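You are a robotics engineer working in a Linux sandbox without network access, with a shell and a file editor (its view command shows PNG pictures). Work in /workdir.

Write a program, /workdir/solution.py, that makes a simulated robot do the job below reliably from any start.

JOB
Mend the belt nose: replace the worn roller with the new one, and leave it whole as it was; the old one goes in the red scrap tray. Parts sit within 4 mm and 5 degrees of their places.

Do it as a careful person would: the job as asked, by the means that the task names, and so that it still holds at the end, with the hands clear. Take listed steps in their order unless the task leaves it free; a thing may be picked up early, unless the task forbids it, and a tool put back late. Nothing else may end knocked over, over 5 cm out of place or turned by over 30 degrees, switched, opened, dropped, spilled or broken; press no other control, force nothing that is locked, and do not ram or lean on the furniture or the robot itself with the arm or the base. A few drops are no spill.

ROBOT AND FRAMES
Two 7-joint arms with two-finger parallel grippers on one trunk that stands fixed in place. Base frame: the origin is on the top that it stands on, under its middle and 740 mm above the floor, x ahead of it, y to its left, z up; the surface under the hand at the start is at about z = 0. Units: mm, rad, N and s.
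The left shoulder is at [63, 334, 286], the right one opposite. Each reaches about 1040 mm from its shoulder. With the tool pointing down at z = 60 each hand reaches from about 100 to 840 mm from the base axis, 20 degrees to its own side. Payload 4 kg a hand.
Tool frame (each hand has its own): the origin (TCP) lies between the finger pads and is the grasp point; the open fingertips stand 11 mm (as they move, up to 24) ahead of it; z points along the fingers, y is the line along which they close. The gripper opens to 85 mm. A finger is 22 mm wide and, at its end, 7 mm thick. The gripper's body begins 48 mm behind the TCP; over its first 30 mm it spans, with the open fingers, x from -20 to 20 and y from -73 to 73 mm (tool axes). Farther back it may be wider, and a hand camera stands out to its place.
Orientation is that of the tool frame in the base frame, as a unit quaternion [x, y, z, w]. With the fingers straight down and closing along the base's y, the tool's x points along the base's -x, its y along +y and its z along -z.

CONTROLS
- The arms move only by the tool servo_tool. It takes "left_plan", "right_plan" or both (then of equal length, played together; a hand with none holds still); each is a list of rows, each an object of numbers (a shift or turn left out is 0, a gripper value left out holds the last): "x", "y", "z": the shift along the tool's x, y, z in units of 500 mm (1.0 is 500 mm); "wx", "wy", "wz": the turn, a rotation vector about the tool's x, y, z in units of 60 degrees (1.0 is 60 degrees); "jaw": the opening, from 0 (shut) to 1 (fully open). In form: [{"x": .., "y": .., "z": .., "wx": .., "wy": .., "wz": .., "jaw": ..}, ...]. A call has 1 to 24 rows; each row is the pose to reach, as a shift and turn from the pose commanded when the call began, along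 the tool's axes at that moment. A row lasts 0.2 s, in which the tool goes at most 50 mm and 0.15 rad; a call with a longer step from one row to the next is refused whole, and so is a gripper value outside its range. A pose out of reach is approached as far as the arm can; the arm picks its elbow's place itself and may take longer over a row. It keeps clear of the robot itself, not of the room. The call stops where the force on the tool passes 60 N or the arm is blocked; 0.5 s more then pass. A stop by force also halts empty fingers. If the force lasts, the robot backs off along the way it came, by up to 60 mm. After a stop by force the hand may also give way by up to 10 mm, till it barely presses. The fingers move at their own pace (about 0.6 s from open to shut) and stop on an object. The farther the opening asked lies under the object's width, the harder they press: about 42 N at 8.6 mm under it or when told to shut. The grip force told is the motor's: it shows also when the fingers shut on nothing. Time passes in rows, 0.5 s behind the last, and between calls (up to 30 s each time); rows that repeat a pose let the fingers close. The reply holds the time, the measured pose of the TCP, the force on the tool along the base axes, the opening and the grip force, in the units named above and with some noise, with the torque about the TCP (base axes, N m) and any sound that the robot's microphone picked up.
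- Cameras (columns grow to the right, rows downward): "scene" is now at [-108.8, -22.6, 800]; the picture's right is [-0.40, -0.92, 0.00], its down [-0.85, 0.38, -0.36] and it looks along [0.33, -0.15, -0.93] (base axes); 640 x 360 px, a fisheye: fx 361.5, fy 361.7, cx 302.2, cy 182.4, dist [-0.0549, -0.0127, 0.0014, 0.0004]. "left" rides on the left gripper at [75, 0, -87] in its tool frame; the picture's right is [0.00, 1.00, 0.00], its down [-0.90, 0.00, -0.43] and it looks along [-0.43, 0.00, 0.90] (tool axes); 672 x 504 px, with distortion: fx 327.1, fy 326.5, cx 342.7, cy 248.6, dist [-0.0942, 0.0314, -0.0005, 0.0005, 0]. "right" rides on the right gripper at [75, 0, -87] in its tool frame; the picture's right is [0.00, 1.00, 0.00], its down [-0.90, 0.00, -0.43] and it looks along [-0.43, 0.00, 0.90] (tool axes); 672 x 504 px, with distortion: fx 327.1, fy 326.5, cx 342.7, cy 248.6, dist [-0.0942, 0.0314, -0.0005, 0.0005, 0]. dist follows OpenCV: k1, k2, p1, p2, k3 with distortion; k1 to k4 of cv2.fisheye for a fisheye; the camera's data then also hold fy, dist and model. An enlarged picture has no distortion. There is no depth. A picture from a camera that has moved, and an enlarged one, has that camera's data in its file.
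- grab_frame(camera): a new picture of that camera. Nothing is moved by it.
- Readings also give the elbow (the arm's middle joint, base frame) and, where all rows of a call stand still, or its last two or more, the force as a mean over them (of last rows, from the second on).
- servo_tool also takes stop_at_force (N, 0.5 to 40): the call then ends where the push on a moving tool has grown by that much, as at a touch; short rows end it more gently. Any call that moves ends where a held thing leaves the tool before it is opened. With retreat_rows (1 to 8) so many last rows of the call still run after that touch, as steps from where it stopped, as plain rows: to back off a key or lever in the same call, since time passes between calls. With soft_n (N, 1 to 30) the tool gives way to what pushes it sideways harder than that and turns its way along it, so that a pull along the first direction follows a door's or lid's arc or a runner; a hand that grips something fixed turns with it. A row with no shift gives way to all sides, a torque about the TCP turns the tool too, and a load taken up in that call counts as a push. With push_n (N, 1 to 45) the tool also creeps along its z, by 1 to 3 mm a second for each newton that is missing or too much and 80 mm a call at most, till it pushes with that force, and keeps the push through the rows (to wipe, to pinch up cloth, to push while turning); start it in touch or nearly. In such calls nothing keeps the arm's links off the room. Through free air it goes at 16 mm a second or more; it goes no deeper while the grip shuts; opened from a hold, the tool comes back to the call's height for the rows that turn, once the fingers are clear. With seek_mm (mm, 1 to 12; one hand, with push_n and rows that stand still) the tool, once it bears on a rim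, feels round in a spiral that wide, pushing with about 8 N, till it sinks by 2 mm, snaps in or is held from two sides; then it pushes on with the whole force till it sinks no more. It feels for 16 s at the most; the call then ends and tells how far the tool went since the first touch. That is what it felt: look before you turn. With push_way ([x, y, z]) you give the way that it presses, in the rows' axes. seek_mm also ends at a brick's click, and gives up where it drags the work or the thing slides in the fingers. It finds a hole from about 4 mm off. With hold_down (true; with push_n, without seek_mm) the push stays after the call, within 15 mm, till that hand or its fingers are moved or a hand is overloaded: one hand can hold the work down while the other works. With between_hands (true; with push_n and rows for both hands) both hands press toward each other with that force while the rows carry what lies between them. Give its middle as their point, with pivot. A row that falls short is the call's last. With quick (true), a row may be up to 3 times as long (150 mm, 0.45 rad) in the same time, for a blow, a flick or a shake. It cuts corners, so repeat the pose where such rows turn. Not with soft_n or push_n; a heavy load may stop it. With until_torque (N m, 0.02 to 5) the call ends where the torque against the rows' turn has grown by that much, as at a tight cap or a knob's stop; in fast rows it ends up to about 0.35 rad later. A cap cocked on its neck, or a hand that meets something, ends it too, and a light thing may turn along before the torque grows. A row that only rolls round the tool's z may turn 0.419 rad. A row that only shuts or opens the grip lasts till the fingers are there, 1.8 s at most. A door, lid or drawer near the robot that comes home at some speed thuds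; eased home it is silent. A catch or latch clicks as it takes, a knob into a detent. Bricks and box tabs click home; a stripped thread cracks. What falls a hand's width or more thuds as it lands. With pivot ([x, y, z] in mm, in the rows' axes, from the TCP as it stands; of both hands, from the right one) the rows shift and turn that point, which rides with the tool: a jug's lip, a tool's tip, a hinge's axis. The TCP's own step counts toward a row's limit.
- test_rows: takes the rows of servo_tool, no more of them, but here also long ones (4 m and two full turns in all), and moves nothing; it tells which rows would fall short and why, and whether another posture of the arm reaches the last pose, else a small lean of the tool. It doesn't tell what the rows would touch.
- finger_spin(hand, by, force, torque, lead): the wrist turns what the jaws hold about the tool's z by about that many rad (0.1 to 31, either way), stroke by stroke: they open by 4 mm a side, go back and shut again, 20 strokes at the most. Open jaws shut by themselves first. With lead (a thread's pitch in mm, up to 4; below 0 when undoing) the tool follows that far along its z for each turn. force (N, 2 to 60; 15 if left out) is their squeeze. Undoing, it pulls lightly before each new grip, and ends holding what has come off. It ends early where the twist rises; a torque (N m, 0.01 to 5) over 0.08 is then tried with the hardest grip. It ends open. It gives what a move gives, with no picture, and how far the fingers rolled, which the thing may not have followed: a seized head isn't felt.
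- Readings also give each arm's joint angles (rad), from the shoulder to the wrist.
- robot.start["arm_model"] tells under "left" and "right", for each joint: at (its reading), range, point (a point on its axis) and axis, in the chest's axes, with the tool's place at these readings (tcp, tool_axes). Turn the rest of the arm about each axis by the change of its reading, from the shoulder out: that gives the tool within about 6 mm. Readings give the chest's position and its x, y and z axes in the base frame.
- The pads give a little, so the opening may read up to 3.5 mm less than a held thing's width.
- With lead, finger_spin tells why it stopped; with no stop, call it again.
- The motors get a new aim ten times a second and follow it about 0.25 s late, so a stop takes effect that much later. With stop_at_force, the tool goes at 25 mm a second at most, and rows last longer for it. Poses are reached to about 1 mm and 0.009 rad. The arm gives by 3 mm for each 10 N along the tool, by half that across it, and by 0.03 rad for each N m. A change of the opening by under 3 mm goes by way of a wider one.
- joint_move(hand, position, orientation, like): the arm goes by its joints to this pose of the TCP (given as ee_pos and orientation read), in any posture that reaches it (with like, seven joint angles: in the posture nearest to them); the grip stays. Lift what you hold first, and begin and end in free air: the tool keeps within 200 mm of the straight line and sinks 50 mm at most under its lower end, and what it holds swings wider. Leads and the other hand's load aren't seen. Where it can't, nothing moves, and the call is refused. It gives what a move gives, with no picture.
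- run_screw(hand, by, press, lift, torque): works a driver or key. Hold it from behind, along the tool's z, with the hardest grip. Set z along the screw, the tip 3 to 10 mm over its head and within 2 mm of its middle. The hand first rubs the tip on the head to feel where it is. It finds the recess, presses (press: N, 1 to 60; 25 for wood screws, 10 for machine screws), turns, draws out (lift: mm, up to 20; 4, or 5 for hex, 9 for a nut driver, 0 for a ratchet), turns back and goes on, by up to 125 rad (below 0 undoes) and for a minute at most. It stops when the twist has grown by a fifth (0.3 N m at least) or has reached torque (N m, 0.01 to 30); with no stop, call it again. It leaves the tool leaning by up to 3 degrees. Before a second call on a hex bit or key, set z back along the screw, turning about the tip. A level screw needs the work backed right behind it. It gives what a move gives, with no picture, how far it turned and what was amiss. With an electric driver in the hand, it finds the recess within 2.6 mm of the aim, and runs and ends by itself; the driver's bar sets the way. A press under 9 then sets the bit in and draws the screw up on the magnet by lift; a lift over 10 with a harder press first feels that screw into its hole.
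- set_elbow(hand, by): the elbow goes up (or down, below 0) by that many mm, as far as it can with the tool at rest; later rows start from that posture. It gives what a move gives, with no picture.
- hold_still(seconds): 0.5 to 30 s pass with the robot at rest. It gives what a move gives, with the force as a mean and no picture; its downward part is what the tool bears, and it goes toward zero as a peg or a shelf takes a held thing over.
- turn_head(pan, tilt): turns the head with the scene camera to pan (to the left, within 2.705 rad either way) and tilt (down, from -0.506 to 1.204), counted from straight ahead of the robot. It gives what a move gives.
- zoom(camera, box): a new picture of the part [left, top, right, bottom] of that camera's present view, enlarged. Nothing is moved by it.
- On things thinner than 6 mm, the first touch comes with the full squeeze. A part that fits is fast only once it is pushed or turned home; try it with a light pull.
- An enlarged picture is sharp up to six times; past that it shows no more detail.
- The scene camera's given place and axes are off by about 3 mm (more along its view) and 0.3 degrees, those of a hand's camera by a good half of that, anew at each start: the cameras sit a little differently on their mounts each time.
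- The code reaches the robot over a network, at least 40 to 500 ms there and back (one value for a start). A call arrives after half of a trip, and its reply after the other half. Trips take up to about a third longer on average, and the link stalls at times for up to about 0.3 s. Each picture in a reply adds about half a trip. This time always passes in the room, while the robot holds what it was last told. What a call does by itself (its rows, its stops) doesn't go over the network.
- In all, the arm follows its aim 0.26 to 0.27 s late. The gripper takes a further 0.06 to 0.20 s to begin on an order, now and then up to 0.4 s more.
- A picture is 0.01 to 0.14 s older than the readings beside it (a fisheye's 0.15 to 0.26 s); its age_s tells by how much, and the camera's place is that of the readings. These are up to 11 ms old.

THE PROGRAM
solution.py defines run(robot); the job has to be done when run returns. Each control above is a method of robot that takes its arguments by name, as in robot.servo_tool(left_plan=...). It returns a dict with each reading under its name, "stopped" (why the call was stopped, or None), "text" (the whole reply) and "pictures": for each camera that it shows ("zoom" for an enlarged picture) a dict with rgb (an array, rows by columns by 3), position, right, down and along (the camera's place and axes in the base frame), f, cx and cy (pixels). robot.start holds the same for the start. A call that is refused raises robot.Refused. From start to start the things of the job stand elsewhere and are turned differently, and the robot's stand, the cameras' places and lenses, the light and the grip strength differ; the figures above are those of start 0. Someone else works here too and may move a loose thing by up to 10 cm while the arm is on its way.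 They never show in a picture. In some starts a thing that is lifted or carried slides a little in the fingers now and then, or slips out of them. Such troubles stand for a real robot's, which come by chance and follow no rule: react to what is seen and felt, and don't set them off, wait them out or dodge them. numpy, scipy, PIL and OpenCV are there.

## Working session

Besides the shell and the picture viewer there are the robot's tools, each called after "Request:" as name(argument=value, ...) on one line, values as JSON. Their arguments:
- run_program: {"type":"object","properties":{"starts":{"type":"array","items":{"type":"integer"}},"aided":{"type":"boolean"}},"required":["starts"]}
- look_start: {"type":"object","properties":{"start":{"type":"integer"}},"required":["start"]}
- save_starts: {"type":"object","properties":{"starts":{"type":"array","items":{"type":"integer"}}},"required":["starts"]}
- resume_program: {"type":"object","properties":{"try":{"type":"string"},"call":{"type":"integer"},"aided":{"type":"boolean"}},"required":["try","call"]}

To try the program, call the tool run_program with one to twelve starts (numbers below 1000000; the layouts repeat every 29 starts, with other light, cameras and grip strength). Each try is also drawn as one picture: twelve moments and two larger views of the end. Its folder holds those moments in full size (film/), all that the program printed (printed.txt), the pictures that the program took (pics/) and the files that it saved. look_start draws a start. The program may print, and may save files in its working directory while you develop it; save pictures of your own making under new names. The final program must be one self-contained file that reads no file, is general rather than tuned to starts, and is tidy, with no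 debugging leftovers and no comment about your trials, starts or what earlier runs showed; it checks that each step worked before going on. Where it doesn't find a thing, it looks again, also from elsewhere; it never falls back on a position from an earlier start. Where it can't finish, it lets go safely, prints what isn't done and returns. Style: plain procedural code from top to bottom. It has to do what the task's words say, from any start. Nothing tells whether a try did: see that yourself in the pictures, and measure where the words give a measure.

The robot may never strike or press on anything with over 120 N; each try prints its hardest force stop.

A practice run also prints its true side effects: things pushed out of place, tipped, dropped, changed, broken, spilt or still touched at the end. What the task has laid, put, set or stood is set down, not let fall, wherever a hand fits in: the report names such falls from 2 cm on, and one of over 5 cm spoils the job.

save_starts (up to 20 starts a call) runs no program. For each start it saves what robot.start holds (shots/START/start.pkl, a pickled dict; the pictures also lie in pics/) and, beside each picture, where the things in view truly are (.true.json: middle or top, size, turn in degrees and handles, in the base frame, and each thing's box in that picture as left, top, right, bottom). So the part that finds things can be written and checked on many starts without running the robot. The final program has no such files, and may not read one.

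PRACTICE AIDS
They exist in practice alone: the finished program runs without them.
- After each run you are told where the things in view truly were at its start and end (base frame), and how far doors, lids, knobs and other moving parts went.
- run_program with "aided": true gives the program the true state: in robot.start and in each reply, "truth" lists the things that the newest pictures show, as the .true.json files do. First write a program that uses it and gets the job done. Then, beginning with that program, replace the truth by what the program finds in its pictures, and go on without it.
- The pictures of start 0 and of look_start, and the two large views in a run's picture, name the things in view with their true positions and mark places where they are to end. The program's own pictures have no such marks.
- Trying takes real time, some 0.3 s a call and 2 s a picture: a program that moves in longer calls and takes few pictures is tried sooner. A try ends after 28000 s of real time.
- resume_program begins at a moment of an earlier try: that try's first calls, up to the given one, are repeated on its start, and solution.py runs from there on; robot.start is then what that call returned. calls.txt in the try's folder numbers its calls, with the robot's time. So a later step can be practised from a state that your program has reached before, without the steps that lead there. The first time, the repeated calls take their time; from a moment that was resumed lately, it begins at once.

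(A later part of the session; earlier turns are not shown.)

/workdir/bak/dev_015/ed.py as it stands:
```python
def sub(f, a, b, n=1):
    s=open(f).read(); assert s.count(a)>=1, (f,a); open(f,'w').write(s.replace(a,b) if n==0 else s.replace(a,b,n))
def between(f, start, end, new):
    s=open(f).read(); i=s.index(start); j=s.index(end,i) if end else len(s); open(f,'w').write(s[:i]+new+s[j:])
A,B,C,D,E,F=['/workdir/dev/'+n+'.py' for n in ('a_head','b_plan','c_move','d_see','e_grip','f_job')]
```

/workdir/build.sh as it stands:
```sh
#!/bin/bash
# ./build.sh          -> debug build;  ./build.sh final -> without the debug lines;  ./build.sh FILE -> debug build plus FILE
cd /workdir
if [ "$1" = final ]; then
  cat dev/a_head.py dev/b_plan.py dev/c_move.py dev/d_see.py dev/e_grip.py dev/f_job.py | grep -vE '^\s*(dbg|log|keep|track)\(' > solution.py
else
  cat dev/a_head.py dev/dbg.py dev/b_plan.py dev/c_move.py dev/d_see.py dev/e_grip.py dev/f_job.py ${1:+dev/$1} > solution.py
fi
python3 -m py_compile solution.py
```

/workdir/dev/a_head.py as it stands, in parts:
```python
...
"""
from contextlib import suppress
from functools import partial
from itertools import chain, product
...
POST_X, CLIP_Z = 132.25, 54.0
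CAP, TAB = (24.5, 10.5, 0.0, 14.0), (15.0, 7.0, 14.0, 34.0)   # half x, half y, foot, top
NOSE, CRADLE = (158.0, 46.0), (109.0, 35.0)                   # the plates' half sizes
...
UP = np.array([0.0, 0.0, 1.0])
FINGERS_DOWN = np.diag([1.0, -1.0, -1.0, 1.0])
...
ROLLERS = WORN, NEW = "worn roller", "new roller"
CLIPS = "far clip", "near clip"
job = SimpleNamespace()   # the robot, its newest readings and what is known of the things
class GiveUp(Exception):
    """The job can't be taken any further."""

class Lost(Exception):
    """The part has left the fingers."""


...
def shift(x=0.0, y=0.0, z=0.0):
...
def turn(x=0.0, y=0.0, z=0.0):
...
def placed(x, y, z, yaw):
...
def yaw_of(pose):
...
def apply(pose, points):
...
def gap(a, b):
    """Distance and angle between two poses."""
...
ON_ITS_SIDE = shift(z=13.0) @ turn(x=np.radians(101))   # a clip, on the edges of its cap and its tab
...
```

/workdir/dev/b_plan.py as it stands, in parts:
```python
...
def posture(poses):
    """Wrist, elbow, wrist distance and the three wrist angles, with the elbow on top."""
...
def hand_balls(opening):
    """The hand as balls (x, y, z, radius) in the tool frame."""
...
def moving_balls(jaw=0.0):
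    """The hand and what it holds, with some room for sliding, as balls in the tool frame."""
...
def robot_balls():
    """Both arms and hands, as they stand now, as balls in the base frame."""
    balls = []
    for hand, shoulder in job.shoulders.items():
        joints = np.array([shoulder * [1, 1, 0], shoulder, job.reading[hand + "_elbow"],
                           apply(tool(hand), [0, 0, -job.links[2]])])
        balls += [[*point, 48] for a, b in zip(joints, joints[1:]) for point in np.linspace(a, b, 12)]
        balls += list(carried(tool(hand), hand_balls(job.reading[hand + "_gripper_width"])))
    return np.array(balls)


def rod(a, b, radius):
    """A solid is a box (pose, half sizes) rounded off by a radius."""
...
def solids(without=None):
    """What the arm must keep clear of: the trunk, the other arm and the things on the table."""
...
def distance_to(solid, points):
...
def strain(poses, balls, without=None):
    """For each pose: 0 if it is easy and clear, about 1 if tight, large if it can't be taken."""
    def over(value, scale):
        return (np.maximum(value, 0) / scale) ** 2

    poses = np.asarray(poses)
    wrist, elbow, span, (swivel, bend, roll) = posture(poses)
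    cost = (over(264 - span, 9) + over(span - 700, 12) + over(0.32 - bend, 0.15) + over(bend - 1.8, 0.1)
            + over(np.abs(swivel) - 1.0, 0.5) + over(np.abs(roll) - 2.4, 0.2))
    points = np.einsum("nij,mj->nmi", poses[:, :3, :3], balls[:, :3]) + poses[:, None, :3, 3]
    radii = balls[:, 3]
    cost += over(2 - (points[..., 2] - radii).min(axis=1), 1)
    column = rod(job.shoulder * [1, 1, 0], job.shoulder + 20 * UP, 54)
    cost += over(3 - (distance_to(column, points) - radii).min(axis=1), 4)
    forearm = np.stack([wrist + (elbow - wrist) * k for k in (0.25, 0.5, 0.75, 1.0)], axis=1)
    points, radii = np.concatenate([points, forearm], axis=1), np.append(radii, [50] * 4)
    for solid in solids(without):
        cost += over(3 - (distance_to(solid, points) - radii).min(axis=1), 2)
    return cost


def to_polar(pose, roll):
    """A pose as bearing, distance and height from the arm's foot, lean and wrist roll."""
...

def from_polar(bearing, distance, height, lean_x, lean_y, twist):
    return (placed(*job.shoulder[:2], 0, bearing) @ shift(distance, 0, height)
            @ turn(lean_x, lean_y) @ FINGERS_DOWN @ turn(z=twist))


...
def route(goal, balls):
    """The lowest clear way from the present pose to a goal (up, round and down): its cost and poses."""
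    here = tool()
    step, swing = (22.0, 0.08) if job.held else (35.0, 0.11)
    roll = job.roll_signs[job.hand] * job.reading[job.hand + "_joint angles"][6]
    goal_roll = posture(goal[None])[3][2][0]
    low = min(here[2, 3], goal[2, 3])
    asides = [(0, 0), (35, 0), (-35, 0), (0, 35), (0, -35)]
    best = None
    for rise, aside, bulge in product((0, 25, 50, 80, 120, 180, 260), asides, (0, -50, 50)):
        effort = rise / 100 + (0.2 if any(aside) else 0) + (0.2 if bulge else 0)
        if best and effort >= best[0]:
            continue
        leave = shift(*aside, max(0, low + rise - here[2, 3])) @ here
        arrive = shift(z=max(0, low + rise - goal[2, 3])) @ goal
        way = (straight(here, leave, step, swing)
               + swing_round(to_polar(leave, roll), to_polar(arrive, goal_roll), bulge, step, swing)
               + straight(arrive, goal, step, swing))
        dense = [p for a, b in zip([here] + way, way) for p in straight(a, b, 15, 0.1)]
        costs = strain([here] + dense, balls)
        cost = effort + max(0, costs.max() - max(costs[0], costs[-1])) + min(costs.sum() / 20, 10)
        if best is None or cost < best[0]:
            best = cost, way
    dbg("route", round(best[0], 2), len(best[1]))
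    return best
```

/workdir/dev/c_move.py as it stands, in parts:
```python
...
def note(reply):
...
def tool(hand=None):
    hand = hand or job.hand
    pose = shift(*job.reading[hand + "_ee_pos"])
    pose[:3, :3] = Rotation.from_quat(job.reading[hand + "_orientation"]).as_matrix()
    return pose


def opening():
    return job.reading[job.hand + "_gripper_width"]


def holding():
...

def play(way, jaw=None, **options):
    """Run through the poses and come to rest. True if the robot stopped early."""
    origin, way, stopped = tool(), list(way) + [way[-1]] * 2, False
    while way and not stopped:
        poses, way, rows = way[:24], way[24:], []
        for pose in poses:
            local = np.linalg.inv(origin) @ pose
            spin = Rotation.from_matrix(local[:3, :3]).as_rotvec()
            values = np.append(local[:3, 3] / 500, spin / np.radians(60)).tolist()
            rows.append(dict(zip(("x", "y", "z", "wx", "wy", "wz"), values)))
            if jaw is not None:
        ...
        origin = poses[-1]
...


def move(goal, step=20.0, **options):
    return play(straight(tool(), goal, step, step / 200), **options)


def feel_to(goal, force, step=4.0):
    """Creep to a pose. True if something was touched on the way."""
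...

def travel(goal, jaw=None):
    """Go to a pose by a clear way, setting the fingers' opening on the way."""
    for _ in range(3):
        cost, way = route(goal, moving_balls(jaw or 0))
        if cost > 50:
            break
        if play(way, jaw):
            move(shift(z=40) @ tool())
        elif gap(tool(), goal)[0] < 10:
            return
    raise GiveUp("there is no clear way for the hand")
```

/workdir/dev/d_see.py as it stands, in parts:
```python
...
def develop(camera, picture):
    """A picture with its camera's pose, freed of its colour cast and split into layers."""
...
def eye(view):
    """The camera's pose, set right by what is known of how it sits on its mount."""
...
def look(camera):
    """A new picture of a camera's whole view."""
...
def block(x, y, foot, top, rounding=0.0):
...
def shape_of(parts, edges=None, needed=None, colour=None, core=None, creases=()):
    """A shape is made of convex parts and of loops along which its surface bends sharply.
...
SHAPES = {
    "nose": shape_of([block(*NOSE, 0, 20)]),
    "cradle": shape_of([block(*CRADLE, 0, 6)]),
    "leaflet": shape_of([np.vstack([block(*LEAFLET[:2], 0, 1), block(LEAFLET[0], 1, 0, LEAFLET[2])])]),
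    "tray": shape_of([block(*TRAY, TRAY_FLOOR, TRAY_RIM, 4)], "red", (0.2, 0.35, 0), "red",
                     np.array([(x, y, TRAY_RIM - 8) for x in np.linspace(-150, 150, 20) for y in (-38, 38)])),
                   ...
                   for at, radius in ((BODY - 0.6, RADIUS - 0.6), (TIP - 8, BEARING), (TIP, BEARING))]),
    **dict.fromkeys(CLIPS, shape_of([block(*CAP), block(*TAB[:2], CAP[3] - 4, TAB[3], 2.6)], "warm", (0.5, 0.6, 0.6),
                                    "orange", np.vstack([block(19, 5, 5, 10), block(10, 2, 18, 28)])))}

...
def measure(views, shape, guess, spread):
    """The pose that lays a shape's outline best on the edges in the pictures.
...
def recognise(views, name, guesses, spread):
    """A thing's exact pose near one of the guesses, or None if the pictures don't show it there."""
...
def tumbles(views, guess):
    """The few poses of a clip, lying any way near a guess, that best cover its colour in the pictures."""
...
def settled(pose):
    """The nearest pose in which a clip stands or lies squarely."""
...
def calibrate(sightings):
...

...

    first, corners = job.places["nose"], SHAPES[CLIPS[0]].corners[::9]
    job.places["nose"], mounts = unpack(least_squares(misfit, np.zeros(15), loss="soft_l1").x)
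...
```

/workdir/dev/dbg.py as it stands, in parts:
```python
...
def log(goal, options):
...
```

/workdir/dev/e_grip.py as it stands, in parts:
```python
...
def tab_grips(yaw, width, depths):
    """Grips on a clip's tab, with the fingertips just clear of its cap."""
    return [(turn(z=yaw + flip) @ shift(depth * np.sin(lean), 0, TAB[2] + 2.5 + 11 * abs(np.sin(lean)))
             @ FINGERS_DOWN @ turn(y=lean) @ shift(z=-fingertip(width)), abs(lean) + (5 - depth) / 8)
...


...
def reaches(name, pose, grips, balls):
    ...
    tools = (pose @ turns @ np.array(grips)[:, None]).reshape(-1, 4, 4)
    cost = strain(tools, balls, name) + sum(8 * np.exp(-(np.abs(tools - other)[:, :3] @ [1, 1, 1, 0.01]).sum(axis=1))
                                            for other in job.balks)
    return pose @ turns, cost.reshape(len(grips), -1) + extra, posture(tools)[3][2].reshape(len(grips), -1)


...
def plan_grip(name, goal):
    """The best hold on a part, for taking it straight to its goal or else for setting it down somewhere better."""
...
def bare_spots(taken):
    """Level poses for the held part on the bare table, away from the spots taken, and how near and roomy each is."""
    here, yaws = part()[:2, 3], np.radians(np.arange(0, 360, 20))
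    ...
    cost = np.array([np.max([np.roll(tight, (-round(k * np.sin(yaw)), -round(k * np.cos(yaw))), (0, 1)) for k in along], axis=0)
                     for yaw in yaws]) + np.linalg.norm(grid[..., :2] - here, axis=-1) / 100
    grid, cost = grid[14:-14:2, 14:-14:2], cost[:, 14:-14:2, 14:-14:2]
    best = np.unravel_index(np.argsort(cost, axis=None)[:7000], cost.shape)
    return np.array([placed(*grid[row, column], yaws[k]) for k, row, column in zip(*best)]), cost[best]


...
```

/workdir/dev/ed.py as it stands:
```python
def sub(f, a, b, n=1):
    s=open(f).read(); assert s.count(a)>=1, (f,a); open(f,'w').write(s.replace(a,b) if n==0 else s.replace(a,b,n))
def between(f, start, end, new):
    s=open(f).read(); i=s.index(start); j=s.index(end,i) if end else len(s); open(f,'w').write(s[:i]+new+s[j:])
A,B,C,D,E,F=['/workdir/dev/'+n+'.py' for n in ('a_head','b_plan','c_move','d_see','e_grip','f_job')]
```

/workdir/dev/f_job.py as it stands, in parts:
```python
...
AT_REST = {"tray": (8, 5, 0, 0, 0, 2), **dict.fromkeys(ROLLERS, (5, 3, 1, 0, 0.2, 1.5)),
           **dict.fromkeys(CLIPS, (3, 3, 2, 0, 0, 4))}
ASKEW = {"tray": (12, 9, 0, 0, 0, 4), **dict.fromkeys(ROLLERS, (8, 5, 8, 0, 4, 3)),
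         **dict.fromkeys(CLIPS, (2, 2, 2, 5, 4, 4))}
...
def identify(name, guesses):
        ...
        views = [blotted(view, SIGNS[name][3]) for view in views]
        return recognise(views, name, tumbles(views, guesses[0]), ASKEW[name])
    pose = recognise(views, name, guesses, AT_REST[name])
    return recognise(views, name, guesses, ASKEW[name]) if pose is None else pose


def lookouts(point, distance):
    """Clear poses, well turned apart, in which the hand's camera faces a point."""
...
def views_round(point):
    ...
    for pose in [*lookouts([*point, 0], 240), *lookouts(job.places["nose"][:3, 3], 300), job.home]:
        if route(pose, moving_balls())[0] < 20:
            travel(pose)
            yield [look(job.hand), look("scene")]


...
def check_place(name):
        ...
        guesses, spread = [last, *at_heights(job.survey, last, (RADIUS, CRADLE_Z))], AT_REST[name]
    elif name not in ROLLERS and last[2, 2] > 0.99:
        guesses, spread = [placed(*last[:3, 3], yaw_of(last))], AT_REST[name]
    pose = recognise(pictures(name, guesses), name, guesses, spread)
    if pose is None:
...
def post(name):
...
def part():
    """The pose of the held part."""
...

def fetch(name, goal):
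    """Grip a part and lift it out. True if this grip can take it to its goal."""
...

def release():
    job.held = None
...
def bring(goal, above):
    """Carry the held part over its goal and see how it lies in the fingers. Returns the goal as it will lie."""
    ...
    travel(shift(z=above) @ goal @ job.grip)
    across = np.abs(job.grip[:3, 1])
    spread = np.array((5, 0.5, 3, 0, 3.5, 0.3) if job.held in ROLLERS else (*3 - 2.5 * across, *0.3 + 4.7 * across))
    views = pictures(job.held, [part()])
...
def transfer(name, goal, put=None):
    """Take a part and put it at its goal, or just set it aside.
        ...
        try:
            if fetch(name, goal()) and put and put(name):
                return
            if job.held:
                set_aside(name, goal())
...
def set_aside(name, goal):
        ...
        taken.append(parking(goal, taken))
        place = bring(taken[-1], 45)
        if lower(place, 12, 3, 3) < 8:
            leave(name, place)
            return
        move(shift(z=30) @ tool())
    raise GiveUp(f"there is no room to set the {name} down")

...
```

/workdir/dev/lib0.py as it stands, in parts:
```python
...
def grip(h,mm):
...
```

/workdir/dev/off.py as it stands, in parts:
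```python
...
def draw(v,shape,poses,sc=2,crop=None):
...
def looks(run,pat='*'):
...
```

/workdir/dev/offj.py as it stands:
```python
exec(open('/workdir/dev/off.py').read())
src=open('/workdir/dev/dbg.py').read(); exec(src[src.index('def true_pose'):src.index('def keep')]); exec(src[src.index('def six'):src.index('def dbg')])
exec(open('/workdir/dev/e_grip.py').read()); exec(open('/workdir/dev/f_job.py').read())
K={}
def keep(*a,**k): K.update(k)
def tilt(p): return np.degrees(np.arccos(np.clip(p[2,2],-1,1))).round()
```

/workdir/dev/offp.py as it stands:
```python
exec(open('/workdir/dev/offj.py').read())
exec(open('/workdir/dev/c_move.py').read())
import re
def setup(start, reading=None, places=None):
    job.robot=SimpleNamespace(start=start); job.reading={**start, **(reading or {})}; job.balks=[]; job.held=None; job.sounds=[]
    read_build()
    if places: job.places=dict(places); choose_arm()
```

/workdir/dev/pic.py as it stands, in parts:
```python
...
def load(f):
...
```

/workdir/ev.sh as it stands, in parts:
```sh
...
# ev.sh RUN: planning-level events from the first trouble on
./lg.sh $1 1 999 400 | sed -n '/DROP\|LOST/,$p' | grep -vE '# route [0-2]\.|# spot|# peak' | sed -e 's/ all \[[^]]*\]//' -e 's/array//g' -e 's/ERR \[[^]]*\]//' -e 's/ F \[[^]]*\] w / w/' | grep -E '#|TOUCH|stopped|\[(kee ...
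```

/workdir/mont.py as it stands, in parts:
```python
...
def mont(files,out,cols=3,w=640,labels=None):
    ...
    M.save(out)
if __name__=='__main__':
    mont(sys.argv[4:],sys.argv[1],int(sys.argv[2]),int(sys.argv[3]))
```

```bash
cd /workdir; cat > /tmp/h2.py <<'E'
exec(open('/workdir/dev/offj.py').read())
ims=[];lab=[]
for run,n in (('017_start156','14'),('017_start149','14'),('017_start158','14'),('017_start155','17'),('017_start147','19'),('017_start150','12')):
  for L in looks(run,n+'_*'):
    recognise(L.views,L.name,[settled(L.pose)],(3,3,2,0,0,6)); v=L.views[-1]
    ims.append(draw(v,SHAPES[L.name],[K['pose']],2)); lab.append(run+str(K['pose'][2,3].round(1)))
mont(ims,'/tmp/m1.png',3,640,lab)
E
python3 /tmp/h2.py
```

```text
(no output)
```

View /tmp/m1.png

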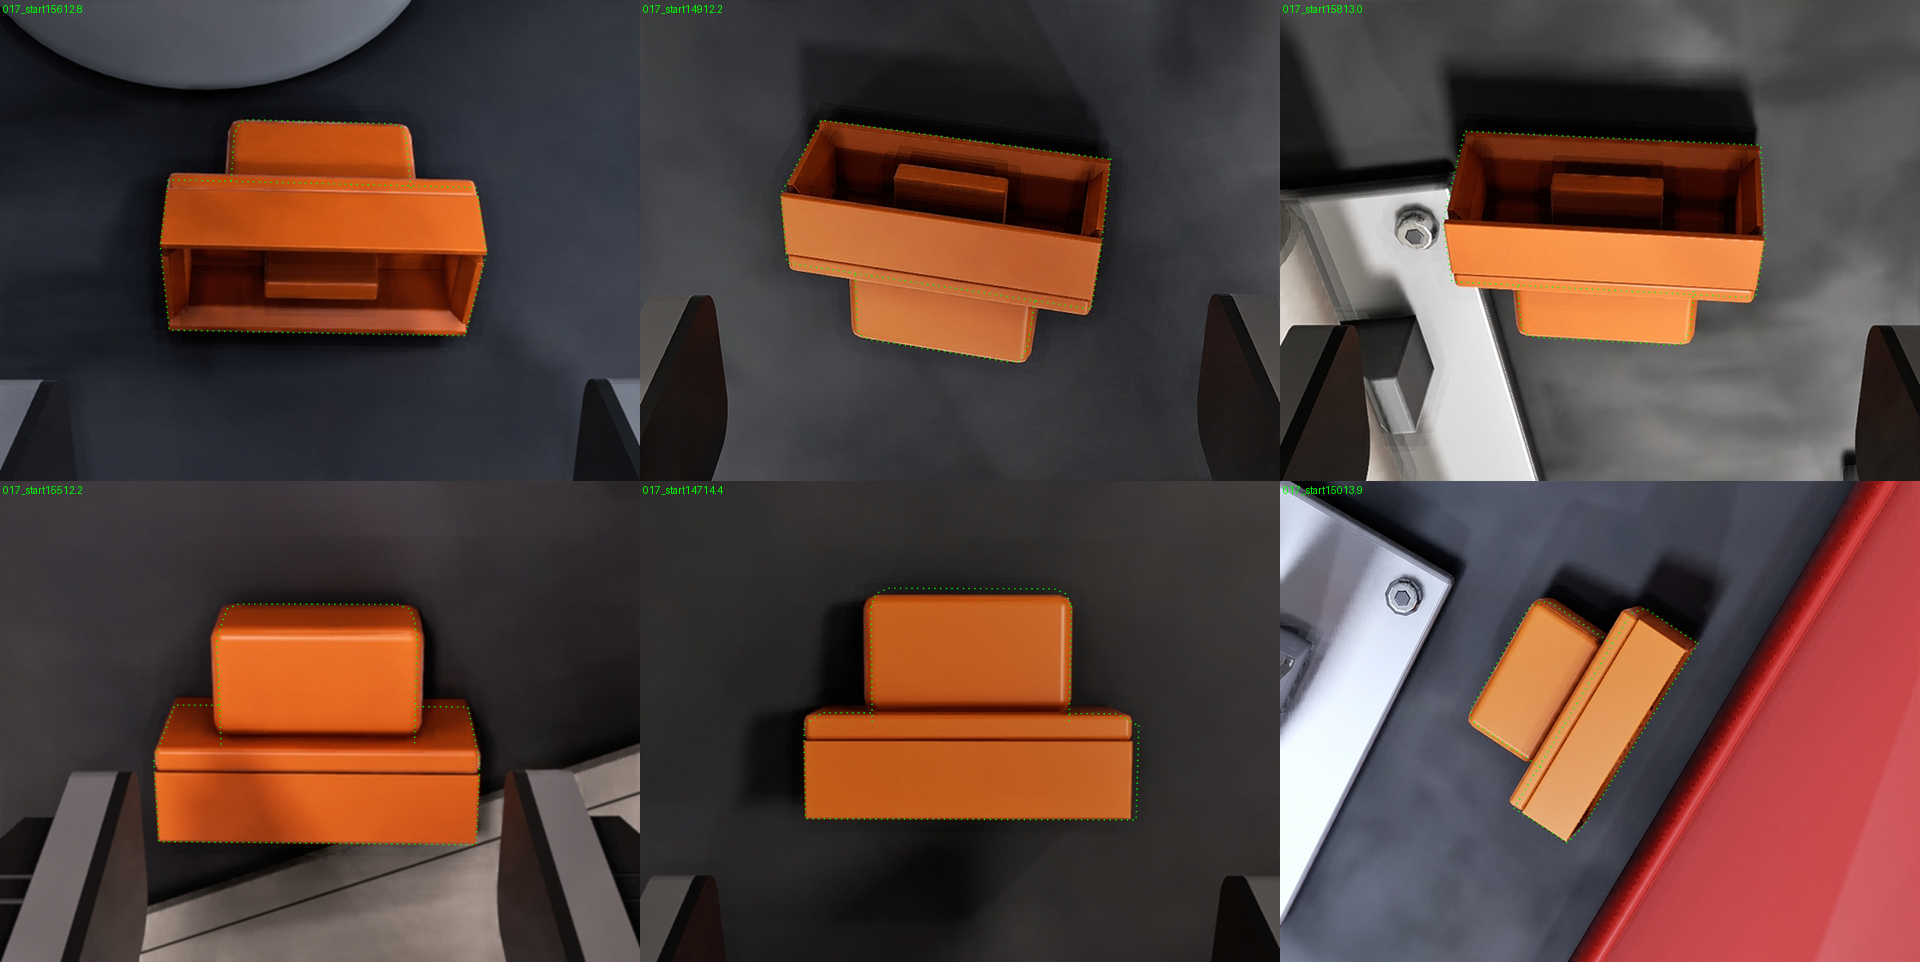

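```bash
cd /workdir; cat > /tmp/h3.py <<'E'
exec(open('/workdir/dev/offj.py').read())
from multiprocessing import Pool
Ls=[]
for run,n in (('017_start156','14'),('017_start149','14'),('017_start158','14'),('017_start155','17'),('017_start147','19'),('017_start150','12'),('017_start158','18'),('017_start149','13'),
   ('017_start151','17'),('017_start151','21'),('017_start157','13'),('017_start157','14'),('017_start157','28'),('017_start148','44'),('017_start145','05'),('017_start146','07'),('017_start159','08')):
  for L in looks(run,n+'_*'):
    L.g=settled(L.pose); Ls.append(L)
def sc(p):
    cx,cy,cz,cr,tx,ty,tz,tr=p
    S=shape_of([np.vstack([block(cx,cy,0,4),block(cx,cy,4,cz,cr)]),block(tx,ty,cz-4,tz,tr)],"warm")
    r=[]
    for L in Ls:
        job.mounts=L.mounts; r.append(measure(L.views,S,L.g,(1,1,1,0,0,1.5))[1][:3].mean())
    return round(np.mean(r[:8])*100,1),round(np.mean(r[8:])*100,1)
p0=np.array([24.5,10.5,16,1.2,16,7,34,2.2])
ps=[np.array([24.5,10.5,14,0.01,15,7,34,2.6]),p0]+[p0+np.eye(8)[i]*d for i in range(8) for d in (-.5,.5)]
for p,s in zip(ps,Pool(2).imap(sc,ps)): print(p,s,flush=True)
E
time OMP_NUM_THREADS=1 python3 /tmp/h3.py
```

```text
[24.5 10.5 14.   0.  15.   7.  34.   2.6] (np.float64(65.1), np.float64(87.2))
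[24.5 10.5 16.   1.2 16.   7.  34.   2.2] (np.float64(91.6), np.float64(83.8))
[24.  10.5 16.   1.2 16.   7.  34.   2.2] (np.float64(77.4), np.float64(86.7))
[25.  10.5 16.   1.2 16.   7.  34.   2.2] (np.float64(86.5), np.float64(75.5))
[24.5 10.  16.   1.2 16.   7.  34.   2.2] (np.float64(86.7), np.float64(69.7))
[24.5 11.  16.   1.2 16.   7.  34.   2.2] (np.float64(83.7), np.float64(86.3))
[24.5 10.5 15.5  1.2 16.   7.  34.   2.2] (np.float64(88.8), np.float64(82.1))
[24.5 10.5 16.5  1.2 16.   7.  34.   2.2] (np.float64(89.1), np.float64(84.0))
[24.5 10.5 16.   0.7 16.   7.  34.   2.2] (np.float64(91.4), np.float64(84.3))
[24.5 10.5 16.   1.7 16.   7.  34.   2.2] (np.float64(89.6), np.float64(81.9))
[24.5 10.5 16.   1.2 15.5  7.  34.   2.2] (np.float64(86.4), np.float64(91.0))
[24.5 10.5 16.   1.2 16.5  7.  34.   2.2] (np.float64(80.3), np.float64(75.8))
[24.5 10.5 16.   1.2 16.   6.5 34.   2.2] (np.float64(91.6), np.float64(80.2))
[24.5 10.5 16.   1.2 16.   7.5 34.   2.2] (np.float64(86.0), np.float64(64.7))
[24.5 10.5 16.   1.2 16.   7.  33.5  2.2] (np.float64(91.6), np.float64(91.3))
[24.5 10.5 16.   1.2 16.   7.  34.5  2.2] (np.float64(81.3), np.float64(79.4))
[24.5 10.5 16.   1.2 16.   7.  34.   1.7] (np.float64(85.4), np.float64(78.2))
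[24.5 10.5 16.   1.2 16.   7.  34.   2.7] (np.float64(91.7), np.float64(91.1))
real	0m34.371s
user	1m3.259s
sys	0m0.568s
```

```bash
cd /workdir; python3 - <<'E'
s=open('/tmp/h3.py').read()
s=s.replace("p0=np.array([24.5,10.5,16,1.2,16,7,34,2.2])","p0=np.array([24.4,10.6,16,1.0,15.8,7,33.8,2.6])").replace("(-.5,.5)","(-.2,.2)").replace("np.array([24.5,10.5,14,0.01,15,7,34,2.6])","np.array([24.5,10.5,16,1,16,7,34,3]),np.array([24.5,10.5,16,0.01,16,7,34,3])").replace("round(np.mean(r[:8])*100,1),round(np.mean(r[8:])*100,1)","np.array([np.mean(r[:8]),np.mean(r[8:])])*100")
open('/tmp/h3.py','w').write(s)
E
OMP_NUM_THREADS=1 python3 /tmp/h3.py
```

```text
[24.5 10.5 16.   1.  16.   7.  34.   3. ] [91.6 91.2]
[24.5 10.5 16.   0.  16.   7.  34.   3. ] [86.7 85.6]
[24.4 10.6 16.   1.  15.8  7.  33.8  2.6] [91.8 92. ]
[24.2 10.6 16.   1.  15.8  7.  33.8  2.6] [89.4 92.1]
[24.6 10.6 16.   1.  15.8  7.  33.8  2.6] [90.9 90.8]
[24.4 10.4 16.   1.  15.8  7.  33.8  2.6] [92.  91.6]
[24.4 10.8 16.   1.  15.8  7.  33.8  2.6] [89.  92.3]
[24.4 10.6 15.8  1.  15.8  7.  33.8  2.6] [92.2 91.8]
[24.4 10.6 16.2  1.  15.8  7.  33.8  2.6] [90.6 91.8]
[24.4 10.6 16.   0.8 15.8  7.  33.8  2.6] [91.7 91.6]
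[24.4 10.6 16.   1.2 15.8  7.  33.8  2.6] [91.9 92.3]
[24.4 10.6 16.   1.  15.6  7.  33.8  2.6] [90.2 91.3]
[24.4 10.6 16.   1.  16.   7.  33.8  2.6] [91.9 91.7]
[24.4 10.6 16.   1.  15.8  6.8 33.8  2.6] [91.7 91.7]
[24.4 10.6 16.   1.  15.8  7.2 33.8  2.6] [92.1 89.2]
[24.4 10.6 16.   1.  15.8  7.  33.6  2.6] [91.6 91.1]
[24.4 10.6 16.   1.  15.8  7.  34.   2.6] [89.6 92. ]
[24.4 10.6 16.   1.  15.8  7.  33.8  2.4] [92.1 91.4]
[24.4 10.6 16.   1.  15.8  7.  33.8  2.8] [91.7 91.3]
```

```bash
cd /workdir; for d in runs/01[4567]*; do grep -h "'stop_at_force': 5}.*TOUCH" $d/log.txt | sed -e "s|^|$d |" -e 's/  */ /g' | cut -c1-130; done | head -50; ls runs/017_start149/pics | head -8; head -5 runs/017_start149/calls.txt
```

```text
runs/015_start122 t=162.4 [ 48.7 -181.7 28.5] e=5.4/0.016 F [-0.5 0. 1. ] w 54.1 0.1 {'stop_at_force': 5} TOUCH 
runs/015_start126 t=266.7 [ 451.7 -329.1 53.2] e=10.4/0.006 F [-1.8 0.7 1.9] w 35.9 0.0 {'stop_at_force': 5} TOUCH 
runs/015_start126 t=277.1 [ 449.9 -328.4 51.5] e=8.7/0.008 F [-0.6 1. 1.9] w 35.9 0.2 {'stop_at_force': 5} TOUCH 
runs/015_start126 t=287.6 [ 450.7 -327. 50.7] e=8.3/0.003 F [-0.6 1.5 1.1] w 35.9 0.0 {'stop_at_force': 5} TOUCH 
runs/015_start126 t=297.8 [ 449.6 -329.7 51.9] e=9.0/0.001 F [ 0.3 -0.2 -0.1] w 35.9 0.2 {'stop_at_force': 5} TOUCH 
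runs/017_start148 t=124.5 [ 104.1 -169.4 48.3] e=10.3/0.007 F [-0.7 -0.3 2.3] w 61.0 0.0 {'stop_at_force': 5} TOUCH 
runs/017_start148 t=140.9 [ 103.3 -168.7 48.3] e=8.9/0.008 F [-0.8 -0.1 1.5] w 61.2 0.0 {'stop_at_force': 5} TOUCH 
runs/017_start148 t=168.8 [ 107.1 -167.6 48.4] e=12.4/0.005 F [0.4 0.7 1.6] w 61.2 0.1 {'stop_at_force': 5} TOUCH 
runs/017_start148 t=217.6 [ 105.4 -169.4 48.7] e=11.5/0.003 F [ 0. -0.3 0. ] w 61.2 0.1 {'stop_at_force': 5} TOUCH 
runs/017_start148 t=244.8 [ 101.6 -165.3 47.4] e=6.6/0.003 F [ 0.1 -0.7 2.6] w 61.2 0.0 {'stop_at_force': 5} TOUCH 
runs/017_start155 t=156.1 [159.9 -80.9 41.9] e=5.7/0.004 F [-0.7 1. 0.4] w 41.5 0.1 {'stop_at_force': 5} TOUCH 
runs/017_start155 t=173.6 [160. -80.8 42.3] e=5.1/0.002 F [-0.1 -0.4 0.4] w 41.6 0.2 {'stop_at_force': 5} TOUCH 
runs/017_start155 t=190.4 [162. -81.6 41.8] e=4.6/0.009 F [ 0.3 -0.1 1.6] w 41.6 0.3 {'stop_at_force': 5} TOUCH 
000_left.json
000_left.png
000_right.json
000_right.png
000_scene.json
000_scene.png
002_scene.json
002_scene.png
1 2.4 s turn_head
2 2.4 s grab_frame
3 3.1 s zoom
4 3.4 s zoom
5 6.9 s zoom
```

```bash
cd /workdir; python3 - <<'E'
exec(open('dev/ed.py').read())
sub(A,"CAP, TAB = (24.5, 10.5, 0.0, 14.0), (15.0, 7.0, 14.0, 34.0)","CAP, TAB = (24.5, 10.5, 0.0, 16.0), (16.0, 7.0, 16.0, 34.0)")
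sub(A,'''class Lost(Exception):''','''class Blocked(GiveUp):
    """The hand can't get to a pose."""


class Lost(Exception):''')
sub(A,"from contextlib import suppress\n","import re\nfrom contextlib import suppress\n")
sub(D,'''shape_of([block(*CAP), block(*TAB[:2], CAP[3] - 4, TAB[3], 2.6)], "warm", (0.5, 0.6, 0.6),
                                    "orange", np.vstack([block(19, 5, 5, 10), block(10, 2, 18, 28)])))}''',
'''shape_of([np.vstack([block(*CAP[:3], 4), block(*CAP, 1)]), block(*TAB[:2], 10, TAB[3], 3)],
                                    "warm", (0.5, 0.6, 0.6),
                                    "orange", np.vstack([block(19, 5, 5, 10), block(10, 2, 18, 28)])))}''')
sub(D,"SHAPES[CLIPS[0]].corners[::9]","SHAPES[CLIPS[0]].corners[::17]")
sub(E,"TAB[2] + 2.5 + 11","TAB[2] + 2 + 11")
between(B,"def from_polar(",None,'''def from_polar(values):
    bearing, distance, height, lean_x, lean_y, twist = values.T
    poses = np.tile(np.eye(4), (len(values), 1, 1))
    poses[:, :3, :3] = (Rotation.from_rotvec(np.outer(bearing, UP))
                        * Rotation.from_rotvec(np.column_stack([lean_x, lean_y, 0 * height]))
                        * Rotation.from_rotvec(np.outer(-twist, UP))).as_matrix() @ FINGERS_DOWN[:3, :3]
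    poses[:, :3, 3] = np.column_stack([distance * np.cos(bearing), distance * np.sin(bearing), height])
    return shift(*job.shoulder[:2]) @ poses


def sweep(stops, step):
    """Poses, a step apart at most, that lead round the arm's foot through polar stops (the first left out)."""
    values = []
    for a, b in zip(stops, stops[1:]):
        change = 8 * np.diff(from_polar(np.linspace(a, b, 9))[:, :3], axis=0)
        length = max(np.linalg.norm(change[..., 3], axis=1).max(), 210 * np.linalg.norm(change[..., :3], axis=(1, 2)).max())
        values += list(np.linspace(a, b, 1 + int(np.ceil(length / step)))[1:])
    return from_polar(np.array(values or stops[-1:]))


def route(goal, balls):
    """A short clear way from the present pose to a goal: its cost and poses.

    Plain ways (up, round and down) come first; if the best of them is tight, it is bent till it gets easier.
    """
    def consider(inner):
        poses = sweep([start, *inner, end], 15)
        if len(poses) / 15 < best.cost:
            costs = strain([tool(), *poses], balls)
            tight = max(0, costs.max() - max(costs[0], costs[-1]))
            cost = len(poses) / 15 + tight + np.log1p(costs.sum() / 20)
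            if cost < best.cost:
                best.cost, best.tight, best.inner = cost, tight, inner

    start = to_polar(tool(), job.roll_signs[job.hand] * job.reading[job.hand + "_joint angles"][6])
    end = to_polar(goal, posture(goal[None])[3][2][0])
    best, random = SimpleNamespace(cost=np.inf), np.random.default_rng(len(job.balks))
    asides = [(0, 0), (0, 35), (0, -35), (35 / start[1], 0), (-35 / start[1], 0)]
    for rise, (turned, out), bulge in product((0, 25, 50, 80, 120, 180, 260), asides, (0, -50, 50)):
        first, last = start + [turned, out, 0, 0, 0, turned], end.copy()
        first[2], last[2] = np.maximum([start[2], end[2]], min(start[2], end[2]) + rise)
        consider(np.array([first, (first + last) / 2 + [0, bulge, 0, 0, 0, 0], last]))
    for _ in range(400):
        if best.tight > 1:
            bends = random.normal(size=(3, 6)) * (0.4, 100, 100, 0.5, 0.5, 0.8) * (random.random((3, 6)) < 0.3)
            consider(best.inner + bends * random.random() ** 2)
    dbg("route", round(best.cost, 2), round(best.tight, 2))
    return best.cost, sweep([start, *best.inner, end], 23 if job.held else 35)
''')
sub(B,'''    cost = (over(264 - span, 9) + over(span - 700, 12) + over(0.32 - bend, 0.15) + over(bend - 1.8, 0.1)
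            + over(np.abs(swivel) - 1.0, 0.5) + over(np.abs(roll) - 2.4, 0.2))
''','''    out = wrist[:, :2] - job.shoulder[:2]
    cost = (over(264 - span, 9) + over(248 - span, 1) + over(span - 700, 12) + over(0.32 - bend, 0.15)
            + over(bend - 1.8, 0.1) + over(bend - 1.95, 0.02) + over(np.abs(swivel) - 1.0, 0.5)
            + over(np.abs(roll) - 2.4, 0.2) + over(np.abs(roll) - 2.85, 0.03)
            + over(80 - np.linalg.norm(out, axis=1), 20) + over(np.abs(np.arctan2(out[:, 1], out[:, 0])) - 2.5, 0.06))
    for balk in job.balks:
        cost += 20 * np.exp(-np.linalg.norm((poses - balk) * [3, 3, 3, 0.03], axis=(1, 2)) ** 2)
''')
sub(B,'''"""For each pose: 0 if it is easy and clear, about 1 if tight, large if it can't be taken."""''','''"""For each pose: 0 if it is easy and clear, about 1 if tight, large if it can't be taken or has failed before."""''')
sub(E,'''    cost = strain(tools, balls, name) + sum(8 * np.exp(-(np.abs(tools - other)[:, :3] @ [1, 1, 1, 0.01]).sum(axis=1))
                                            for other in job.balks)
    return pose @ turns, cost.reshape(len(grips), -1) + extra, posture(tools)[3][2].reshape(len(grips), -1)''',
'''    cost, roll = strain(tools, balls, name), posture(tools)[3][2]
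    return pose @ turns, cost.reshape(len(grips), -1) + extra, roll.reshape(len(grips), -1)''')
between(C,"def play(","def move(",'''def plan(origin, poses, jaw=None):
    """Poses as the rows that the robot takes."""
    rows, spin = [], np.zeros(3)
    for local in np.linalg.inv(origin) @ np.array(poses):
        short = Rotation.from_matrix(local[:3, :3]).as_rotvec()
        long = short * (1 - 2 * np.pi / max(np.linalg.norm(short), 1e-9))
        spin = min(short, long, key=lambda way: np.linalg.norm(way - spin))
        values = np.append(local[:3, 3] / 500, spin / np.radians(60)).tolist()
        rows.append(dict(zip(("x", "y", "z", "wx", "wy", "wz"), values)) | ({"jaw": jaw / 85} if jaw else {}))
    return {job.hand + "_plan": rows}


def in_reach(way):
    """Ask the robot whether its arm can follow these poses; the first that it can't is avoided from then on."""
    poses = way[::-int(np.ceil(len(way) / 24))][::-1]
    short = re.search(r"fall short: row (\\d+)", job.robot.test_rows(**plan(tool(), poses))["text"])
    if short:
        dbg("SHORT", job.robot.test_rows(**plan(tool(), poses))["text"])
        job.balks.append(poses[int(short[1]) - 1])
    return not short


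def play(way, jaw=None, **options):
    """Run through the poses and come to rest. True if the robot stopped early or fell behind."""
    origin, way, stopped = tool(), list(way) + [way[-1]] * 2, False
    while way and not stopped:
        poses, way = way[:24], way[24:]
        reply = note(job.robot.servo_tool(**plan(origin, poses, jaw), **options))
        origin = poses[-1]
        stopped = bool(reply["stopped"]) or not at(origin, 12)
        log(origin, options)
    if stopped:
        note(job.robot.hold_still(seconds=0.5))
    if job.held and not holding():
        raise Lost
    return stopped


''')
sub(C,'''def opening():''','''def at(pose, within):
    return (np.array(gap(tool(), pose)) < (within, 0.15)).all()


def opening():''')
between(C,"def travel(",None,'''def travel(goal, jaw=None):
    """Go to a pose by a clear way, setting the fingers' opening on the way."""
    for _ in range(4):
        cost, way = route(goal, moving_balls(jaw or 0))
        if cost > 40:
            break
        if in_reach(way):
            if not play(way, jaw):
                return
            job.balks.append(tool())
            feel_to(shift(z=40) @ tool(), 10)
    raise Blocked("there is no clear way for the hand")


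''')
between(F,"def fetch(","def release(",'''def try_grip(name, hold):
    """Close the fingers on a part and lift it out. True if it came along."""
    job.kind, target = hold.kind, hold.pose @ hold.grip
    if not at(target @ shift(z=-45), 5) or abs(opening() - job.kind.gape) > 3:
        travel(target @ shift(z=-45), job.kind.gape)
    if not feel_to(target, 5):
        move(target)
    if at(target, 6):
        set_jaw(0)
        if holding():
            job.held, job.grip = name, np.linalg.inv(hold.pose) @ tool()
            rise = 20 if name in CLIPS and hold.pose[2, 3] > CLIP_Z - 5 else 45
            if not feel_to(shift(z=rise) @ tool(), 25, 6) or tool()[2, 3] > target[2, 3] + 15:
                return True
            feel_to(target, 6)
    release()
    return False


def fetch(name, goal):
    """Pick a part up, after a last look from close by. True if this grip can take it to its goal."""
    job.balks = []
    for _ in range(8):
        hold = plan_grip(name, goal)
        with suppress(Blocked):
            travel(hold.pose @ hold.grip @ shift(z=-45), hold.kind.gape)
            if not check_place(name) and gap(job.places[name], hold.pose)[0] > 4:
                continue
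            hold = plan_grip(name, goal)
            if try_grip(name, hold):
                job.balks = []
                return hold.direct
        job.balks.append(hold.pose @ hold.grip)
    raise GiveUp(f"the {name} can't be picked up")


''')
sub(F,'''        if route(pose, moving_balls())[0] < 20:
            travel(pose)
            yield [look(job.hand), look("scene")]''','''        with suppress(Blocked):
            travel(pose)
            yield [look(job.hand), look("scene")]''')
sub(F,'''        return recognise(views, name, tumbles(views, guesses[0]), ASKEW[name])
    pose = recognise(views, name, guesses, AT_REST[name])
''','''        guesses = tumbles(views, guesses[0])
    pose = recognise(views, name, [settled(guess) for guess in guesses] if name in CLIPS else guesses, AT_REST[name])
''')
sub(F,'''    elif name not in ROLLERS and last[2, 2] > 0.99:
        guesses, spread = [placed(*last[:3, 3], yaw_of(last))], AT_REST[name]
''','''    elif name not in ROLLERS and gap(settled(last), last)[1] < 0.1:
        guesses, spread = [settled(last)], AT_REST[name]
''')
sub(F,'''    across = np.abs(job.grip[:3, 1])
''','''    across = np.abs((turn(z=-yaw_of(part())) @ tool())[:3, 1])
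''')
sub(F,'''        place = bring(taken[-1], 45)
        if lower(place, 12, 3, 3) < 8:
            leave(name, place)
            return
        move(shift(z=30) @ tool())
''','''        with suppress(Blocked):
            place = bring(taken[-1], 45)
            if lower(place, 12, 3, 3) < 8:
                break
            move(shift(z=30) @ tool())
    else:
        raise GiveUp(f"there is no room to set the {name} down")
    leave(name, place)
''')
sub(F,'''    leave(name, place)
    raise GiveUp(f"there is no room to set the {name} down")
''','''    leave(name, place)
''')
sub(F,'''            if fetch(name, goal()) and put and put(name):
                return
''','''            with suppress(Blocked):
                if fetch(name, goal()) and put and put(name):
                    return
''')
sub(E,'''+ np.linalg.norm(grid[..., :2] - here, axis=-1) / 100
''','''+ np.linalg.norm(grid[..., :2] - here, axis=-1) / 100
    cost += (np.maximum(job.shoulder[0] - grid[..., 0], 0) / 60) ** 2
    cost += (np.maximum(60 - grid[..., 1] * np.sign(job.shoulder[1]), 0) / 30) ** 2
''')
sub(E,"and how near and roomy each is.","and their costs.\n\n    A good spot is near and roomy, and lies ahead of the arm on its own side of the trunk.\n    ")
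E
./build.sh
cat > dev/bench.py <<'E'
exec(open('/workdir/dev/offp.py').read())
from multiprocessing import Pool
import copy
RUNS={}
for r in sorted(glob.glob('/workdir/runs/01[457]_*')):
    RUNS.setdefault(int(r.split('start')[1])%29,r)
S=SimpleNamespace(log=[],peak=0,n=0)
def dbg(*a): S.log.append(re.sub(r'\s+',' ',' '.join(map(str,a))))
def put_tool(p):
    job.reading[job.hand+'_ee_pos']=p[:3,3]; job.reading[job.hand+'_orientation']=Rotation.from_matrix(p[:3,:3]).as_quat()
    job.reading[job.hand+'_joint angles']=[0]*6+[posture(p[None])[3][2][0]*job.roll_signs[job.hand]]
def play(way,jaw=None,**o):
    if jaw: job.reading[job.hand+'_gripper_width']=jaw
    prev=[tool()]+list(way)
    for a,b in zip(prev,prev[1:]):
        d,an=gap(a,b); assert d<50 and an<.15,(d,an)
    b,job.balks=job.balks,[]
    c=strain(way,hand_balls(opening()),S.name); job.balks=b
    if c.max()>5: dbg('PEAK',c.max().round(1),c.argmax(),len(c),o)
    S.peak=max(S.peak,c.max()); put_tool(way[-1]); return False
def set_jaw(w): job.reading[job.hand+'_gripper_width']=w or job.kind.width; S.n+=w==0
def in_reach(way): return True
def check_place(n): return True
def pictures(*a): return []
def recognise(*a): return None
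def heard(s): return True
def lower(goal,*a): move(goal@job.grip); return 0
def scene(lay):
    r=RUNS[lay]; st=pickle.load(open(f'/workdir/shots/{lay}/start.pkl','rb'))
    f=sorted(glob.glob(r+'/look*.pkl'))[8]; d=pickle.load(open(f,'rb'))
    setup(st,None,d['places']); job.mounts=d['mounts']; job.survey=develop('scene',load(r+'/pics/002_scene.png'))
def one(seed):
    rng=np.random.default_rng(seed); lay=sorted(RUNS)[seed%len(RUNS)]; scene(lay); S.log=[];S.peak=0;S.n=0
    S.name=name=CLIPS[seed//len(RUNS)%2]; other=CLIPS[1-CLIPS.index(name)]; sg=np.sign(job.shoulder[1])
    job.places[other]=post(other) if name==CLIPS[0] else placed(361,321*sg,0,1.4) if lay!=11 else post(other)
    path=post(name)[:2,3],np.array([(361,321*sg),(174,134*sg)][CLIPS.index(name)])
    while True:
        k=rng.uniform(); p=path[0]*k+path[1]*(1-k)+rng.normal(size=2)*40
        pose=placed(*p,0,rng.uniform(0,6.3))@(ON_ITS_SIDE if rng.uniform()<.7 else np.eye(4))
        c=apply(pose,SHAPES[name].corners)
        if min(distance_to(s,c).min() for s in solids(name)+[rod(job.shoulder*[1,1,0],job.shoulder,50)])>-2: break
    job.places[name]=pose; put_tool(lookouts(job.places['nose'][:3,3],200)[0]); t=time.time()
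    try: transfer(name,partial(post,name),snap_clip); res='ok'
    except GiveUp as e: res='FAIL '+str(e)
    return seed,f'{seed} L{lay} {name} {p.round()} yaw {np.degrees(yaw_of(pose)).round()} tilt {tilt(pose)} {res} grips {S.n} peak {S.peak:.1f} cpu {time.time()-t:.0f} parks '+' '.join(re.findall(r'\[[^]]*\]',l)[0] for l in S.log if l.startswith('PUT')),S.log
_leave=leave
def leave(name,goal): dbg('PUT',goal[:3,3].round()); return _leave(name,goal)
if __name__=='__main__':
    seeds=eval(sys.argv[1])
    for seed,l,lg in Pool(2).imap(one,seeds):
        print(l,flush=True)
        if len(sys.argv)>2:
            for x in lg: print('    ',x[:200])
E
time OMP_NUM_THREADS=1 python3 dev/bench.py 'range(30)'
```

```text
0 L0 far clip [ 340. -356.] yaw -164.0 tilt 0.0 ok grips 1 peak 0.2 cpu 1 parks [ 281. -401. 54.]
1 L1 far clip [ 353. -349.] yaw -18.0 tilt 101.0 ok grips 3 peak 0.2 cpu 10 parks [ 593. -469. 13.] [ 593. -469. 0.] [ 281. -401. 54.]
2 L2 far clip [ 341. -336.] yaw -80.0 tilt 101.0 ok grips 3 peak 50.1 cpu 11 parks [ 621. -396. 13.] [ 621. -396. 0.] [ 281. -401. 54.]
3 L3 far clip [ 423. -299.] yaw 113.0 tilt 0.0 ok grips 1 peak 0.0 cpu 1 parks [ 281. -401. 54.]
4 L4 far clip [ 351. -380.] yaw -75.0 tilt 0.0 ok grips 1 peak 0.0 cpu 1 parks [ 281. -401. 54.]
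5 L5 far clip [ 322. -441.] yaw 5.0 tilt 0.0 ok grips 1 peak 0.0 cpu 1 parks [ 280. -401. 54.]
6 L6 far clip [ 351. -317.] yaw -115.0 tilt 101.0 ok grips 3 peak 2.1 cpu 20 parks [ 351. -317. 13.] [ 551. -577. 0.] [ 281. -401. 54.]
7 L7 far clip [ 323. -382.] yaw 81.0 tilt 101.0 ok grips 2 peak 84.6 cpu 7 parks [ 663. -522. 0.] [ 282. -401. 54.]
8 L8 far clip [ 340. -306.] yaw 70.0 tilt 0.0 ok grips 1 peak 0.0 cpu 1 parks [ 281. -401. 54.]
9 L9 far clip [ 301. -457.] yaw -79.0 tilt 0.0 ok grips 1 peak 0.0 cpu 1 parks [ 281. -401. 54.]
10 L10 far clip [ 384. -298.] yaw 154.0 tilt 0.0 ok grips 1 peak 0.1 cpu 1 parks [ 280. -401. 54.]
11 L11 far clip [405. 380.] yaw 10.0 tilt 101.0 ok grips 3 peak 27.3 cpu 9 parks [525. 620. 13.] [525. 620. 0.] [282. 401. 54.]
12 L12 far clip [ 383. -312.] yaw 65.0 tilt 101.0 ok grips 2 peak 79.6 cpu 9 parks [ 543. -572. 0.] [ 281. -401. 54.]
13 L13 far clip [ 358. -395.] yaw -31.0 tilt 0.0 ok grips 1 peak 0.0 cpu 1 parks [ 281. -401. 54.]
14 L14 far clip [ 255. -450.] yaw -50.0 tilt 101.0 ok grips 2 peak 0.0 cpu 6 parks [ 535. -590. 0.] [ 280. -401. 54.]
15 L0 near clip [ 183. -113.] yaw 165.0 tilt 0.0 ok grips 1 peak 1.1 cpu 1 parks [ 94. -214. 54.]
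16 L1 near clip [ 211. -121.] yaw -152.0 tilt 101.0 ok grips 3 peak 25.6 cpu 20 parks [ 611. -401. 13.] [ 611. -381. 0.] [ 95. -214. 54.]
17 L2 near clip [ 142. -133.] yaw 30.0 tilt 101.0 ok grips 3 peak 5.9 cpu 15 parks [ 602. -453. 13.] [ 602. -453. 0.] [ 94. -214. 54.]
18 L3 near clip [ 115. -156.] yaw 172.0 tilt 101.0 ok grips 3 peak 10.6 cpu 13 parks [ 555. -516. 13.] [ 635. -496. 0.] [ 94. -214. 54.]
19 L4 near clip [ 180. -151.] yaw 22.0 tilt 101.0 ok grips 3 peak 9.7 cpu 41 parks [ 200. -131. 13.] [ 600. -451. 0.] [ 94. -213. 54.]
20 L5 near clip [ 200. -101.] yaw -171.0 tilt 101.0 ok grips 3 peak 16.9 cpu 24 parks [ 320. -221. 13.] [ 600. -381. 0.] [ 93. -214. 54.]
21 L6 near clip [ 205. -141.] yaw -16.0 tilt 101.0 ok grips 3 peak 5.2 cpu 9 parks [ 605. -441. 13.] [ 605. -441. 0.] [ 94. -214. 54.]
22 L7 near clip [174. -96.] yaw 119.0 tilt 101.0 ok grips 3 peak 17.2 cpu 11 parks [ 574. -496. 13.] [ 574. -496. 0.] [ 94. -214. 54.]
23 L8 near clip [ 120. -179.] yaw 164.0 tilt 101.0 ok grips 3 peak 4.8 cpu 11 parks [ 580. -359. 13.] [ 600. -359. 0.] [ 95. -214. 54.]
24 L9 near clip [ 177. -140.] yaw -70.0 tilt 101.0 ok grips 3 peak 11.5 cpu 19 parks [ 197. -140. 13.] [ 617. -460. 0.] [ 94. -213. 54.]
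25 L10 near clip [ 161. -168.] yaw 133.0 tilt 101.0 ok grips 3 peak 19.0 cpu 12 parks [ 561. -508. 13.] [ 561. -508. 0.] [ 94. -213. 54.]
26 L11 near clip [ 14. 220.] yaw -103.0 tilt 0.0 ok grips 1 peak 0.9 cpu 1 parks [ 95. 214. 54.]
27 L12 near clip [ 149. -152.] yaw 117.0 tilt 0.0 ok grips 2 peak 0.0 cpu 4 parks [ 169. -132. 0.] [ 94. -214. 54.]
28 L13 near clip [ 134. -132.] yaw 26.0 tilt 0.0 ok grips 1 peak 0.0 cpu 1 parks [ 94. -213. 54.]
29 L14 near clip [ 172. -145.] yaw 96.0 tilt 101.0 ok grips 3 peak 0.9 cpu 10 parks [ 592. -365. 13.] [ 592. -365. 0.] [ 94. -213. 54.]
real	2m25.172s
user	4m32.763s
sys	0m4.731s
```

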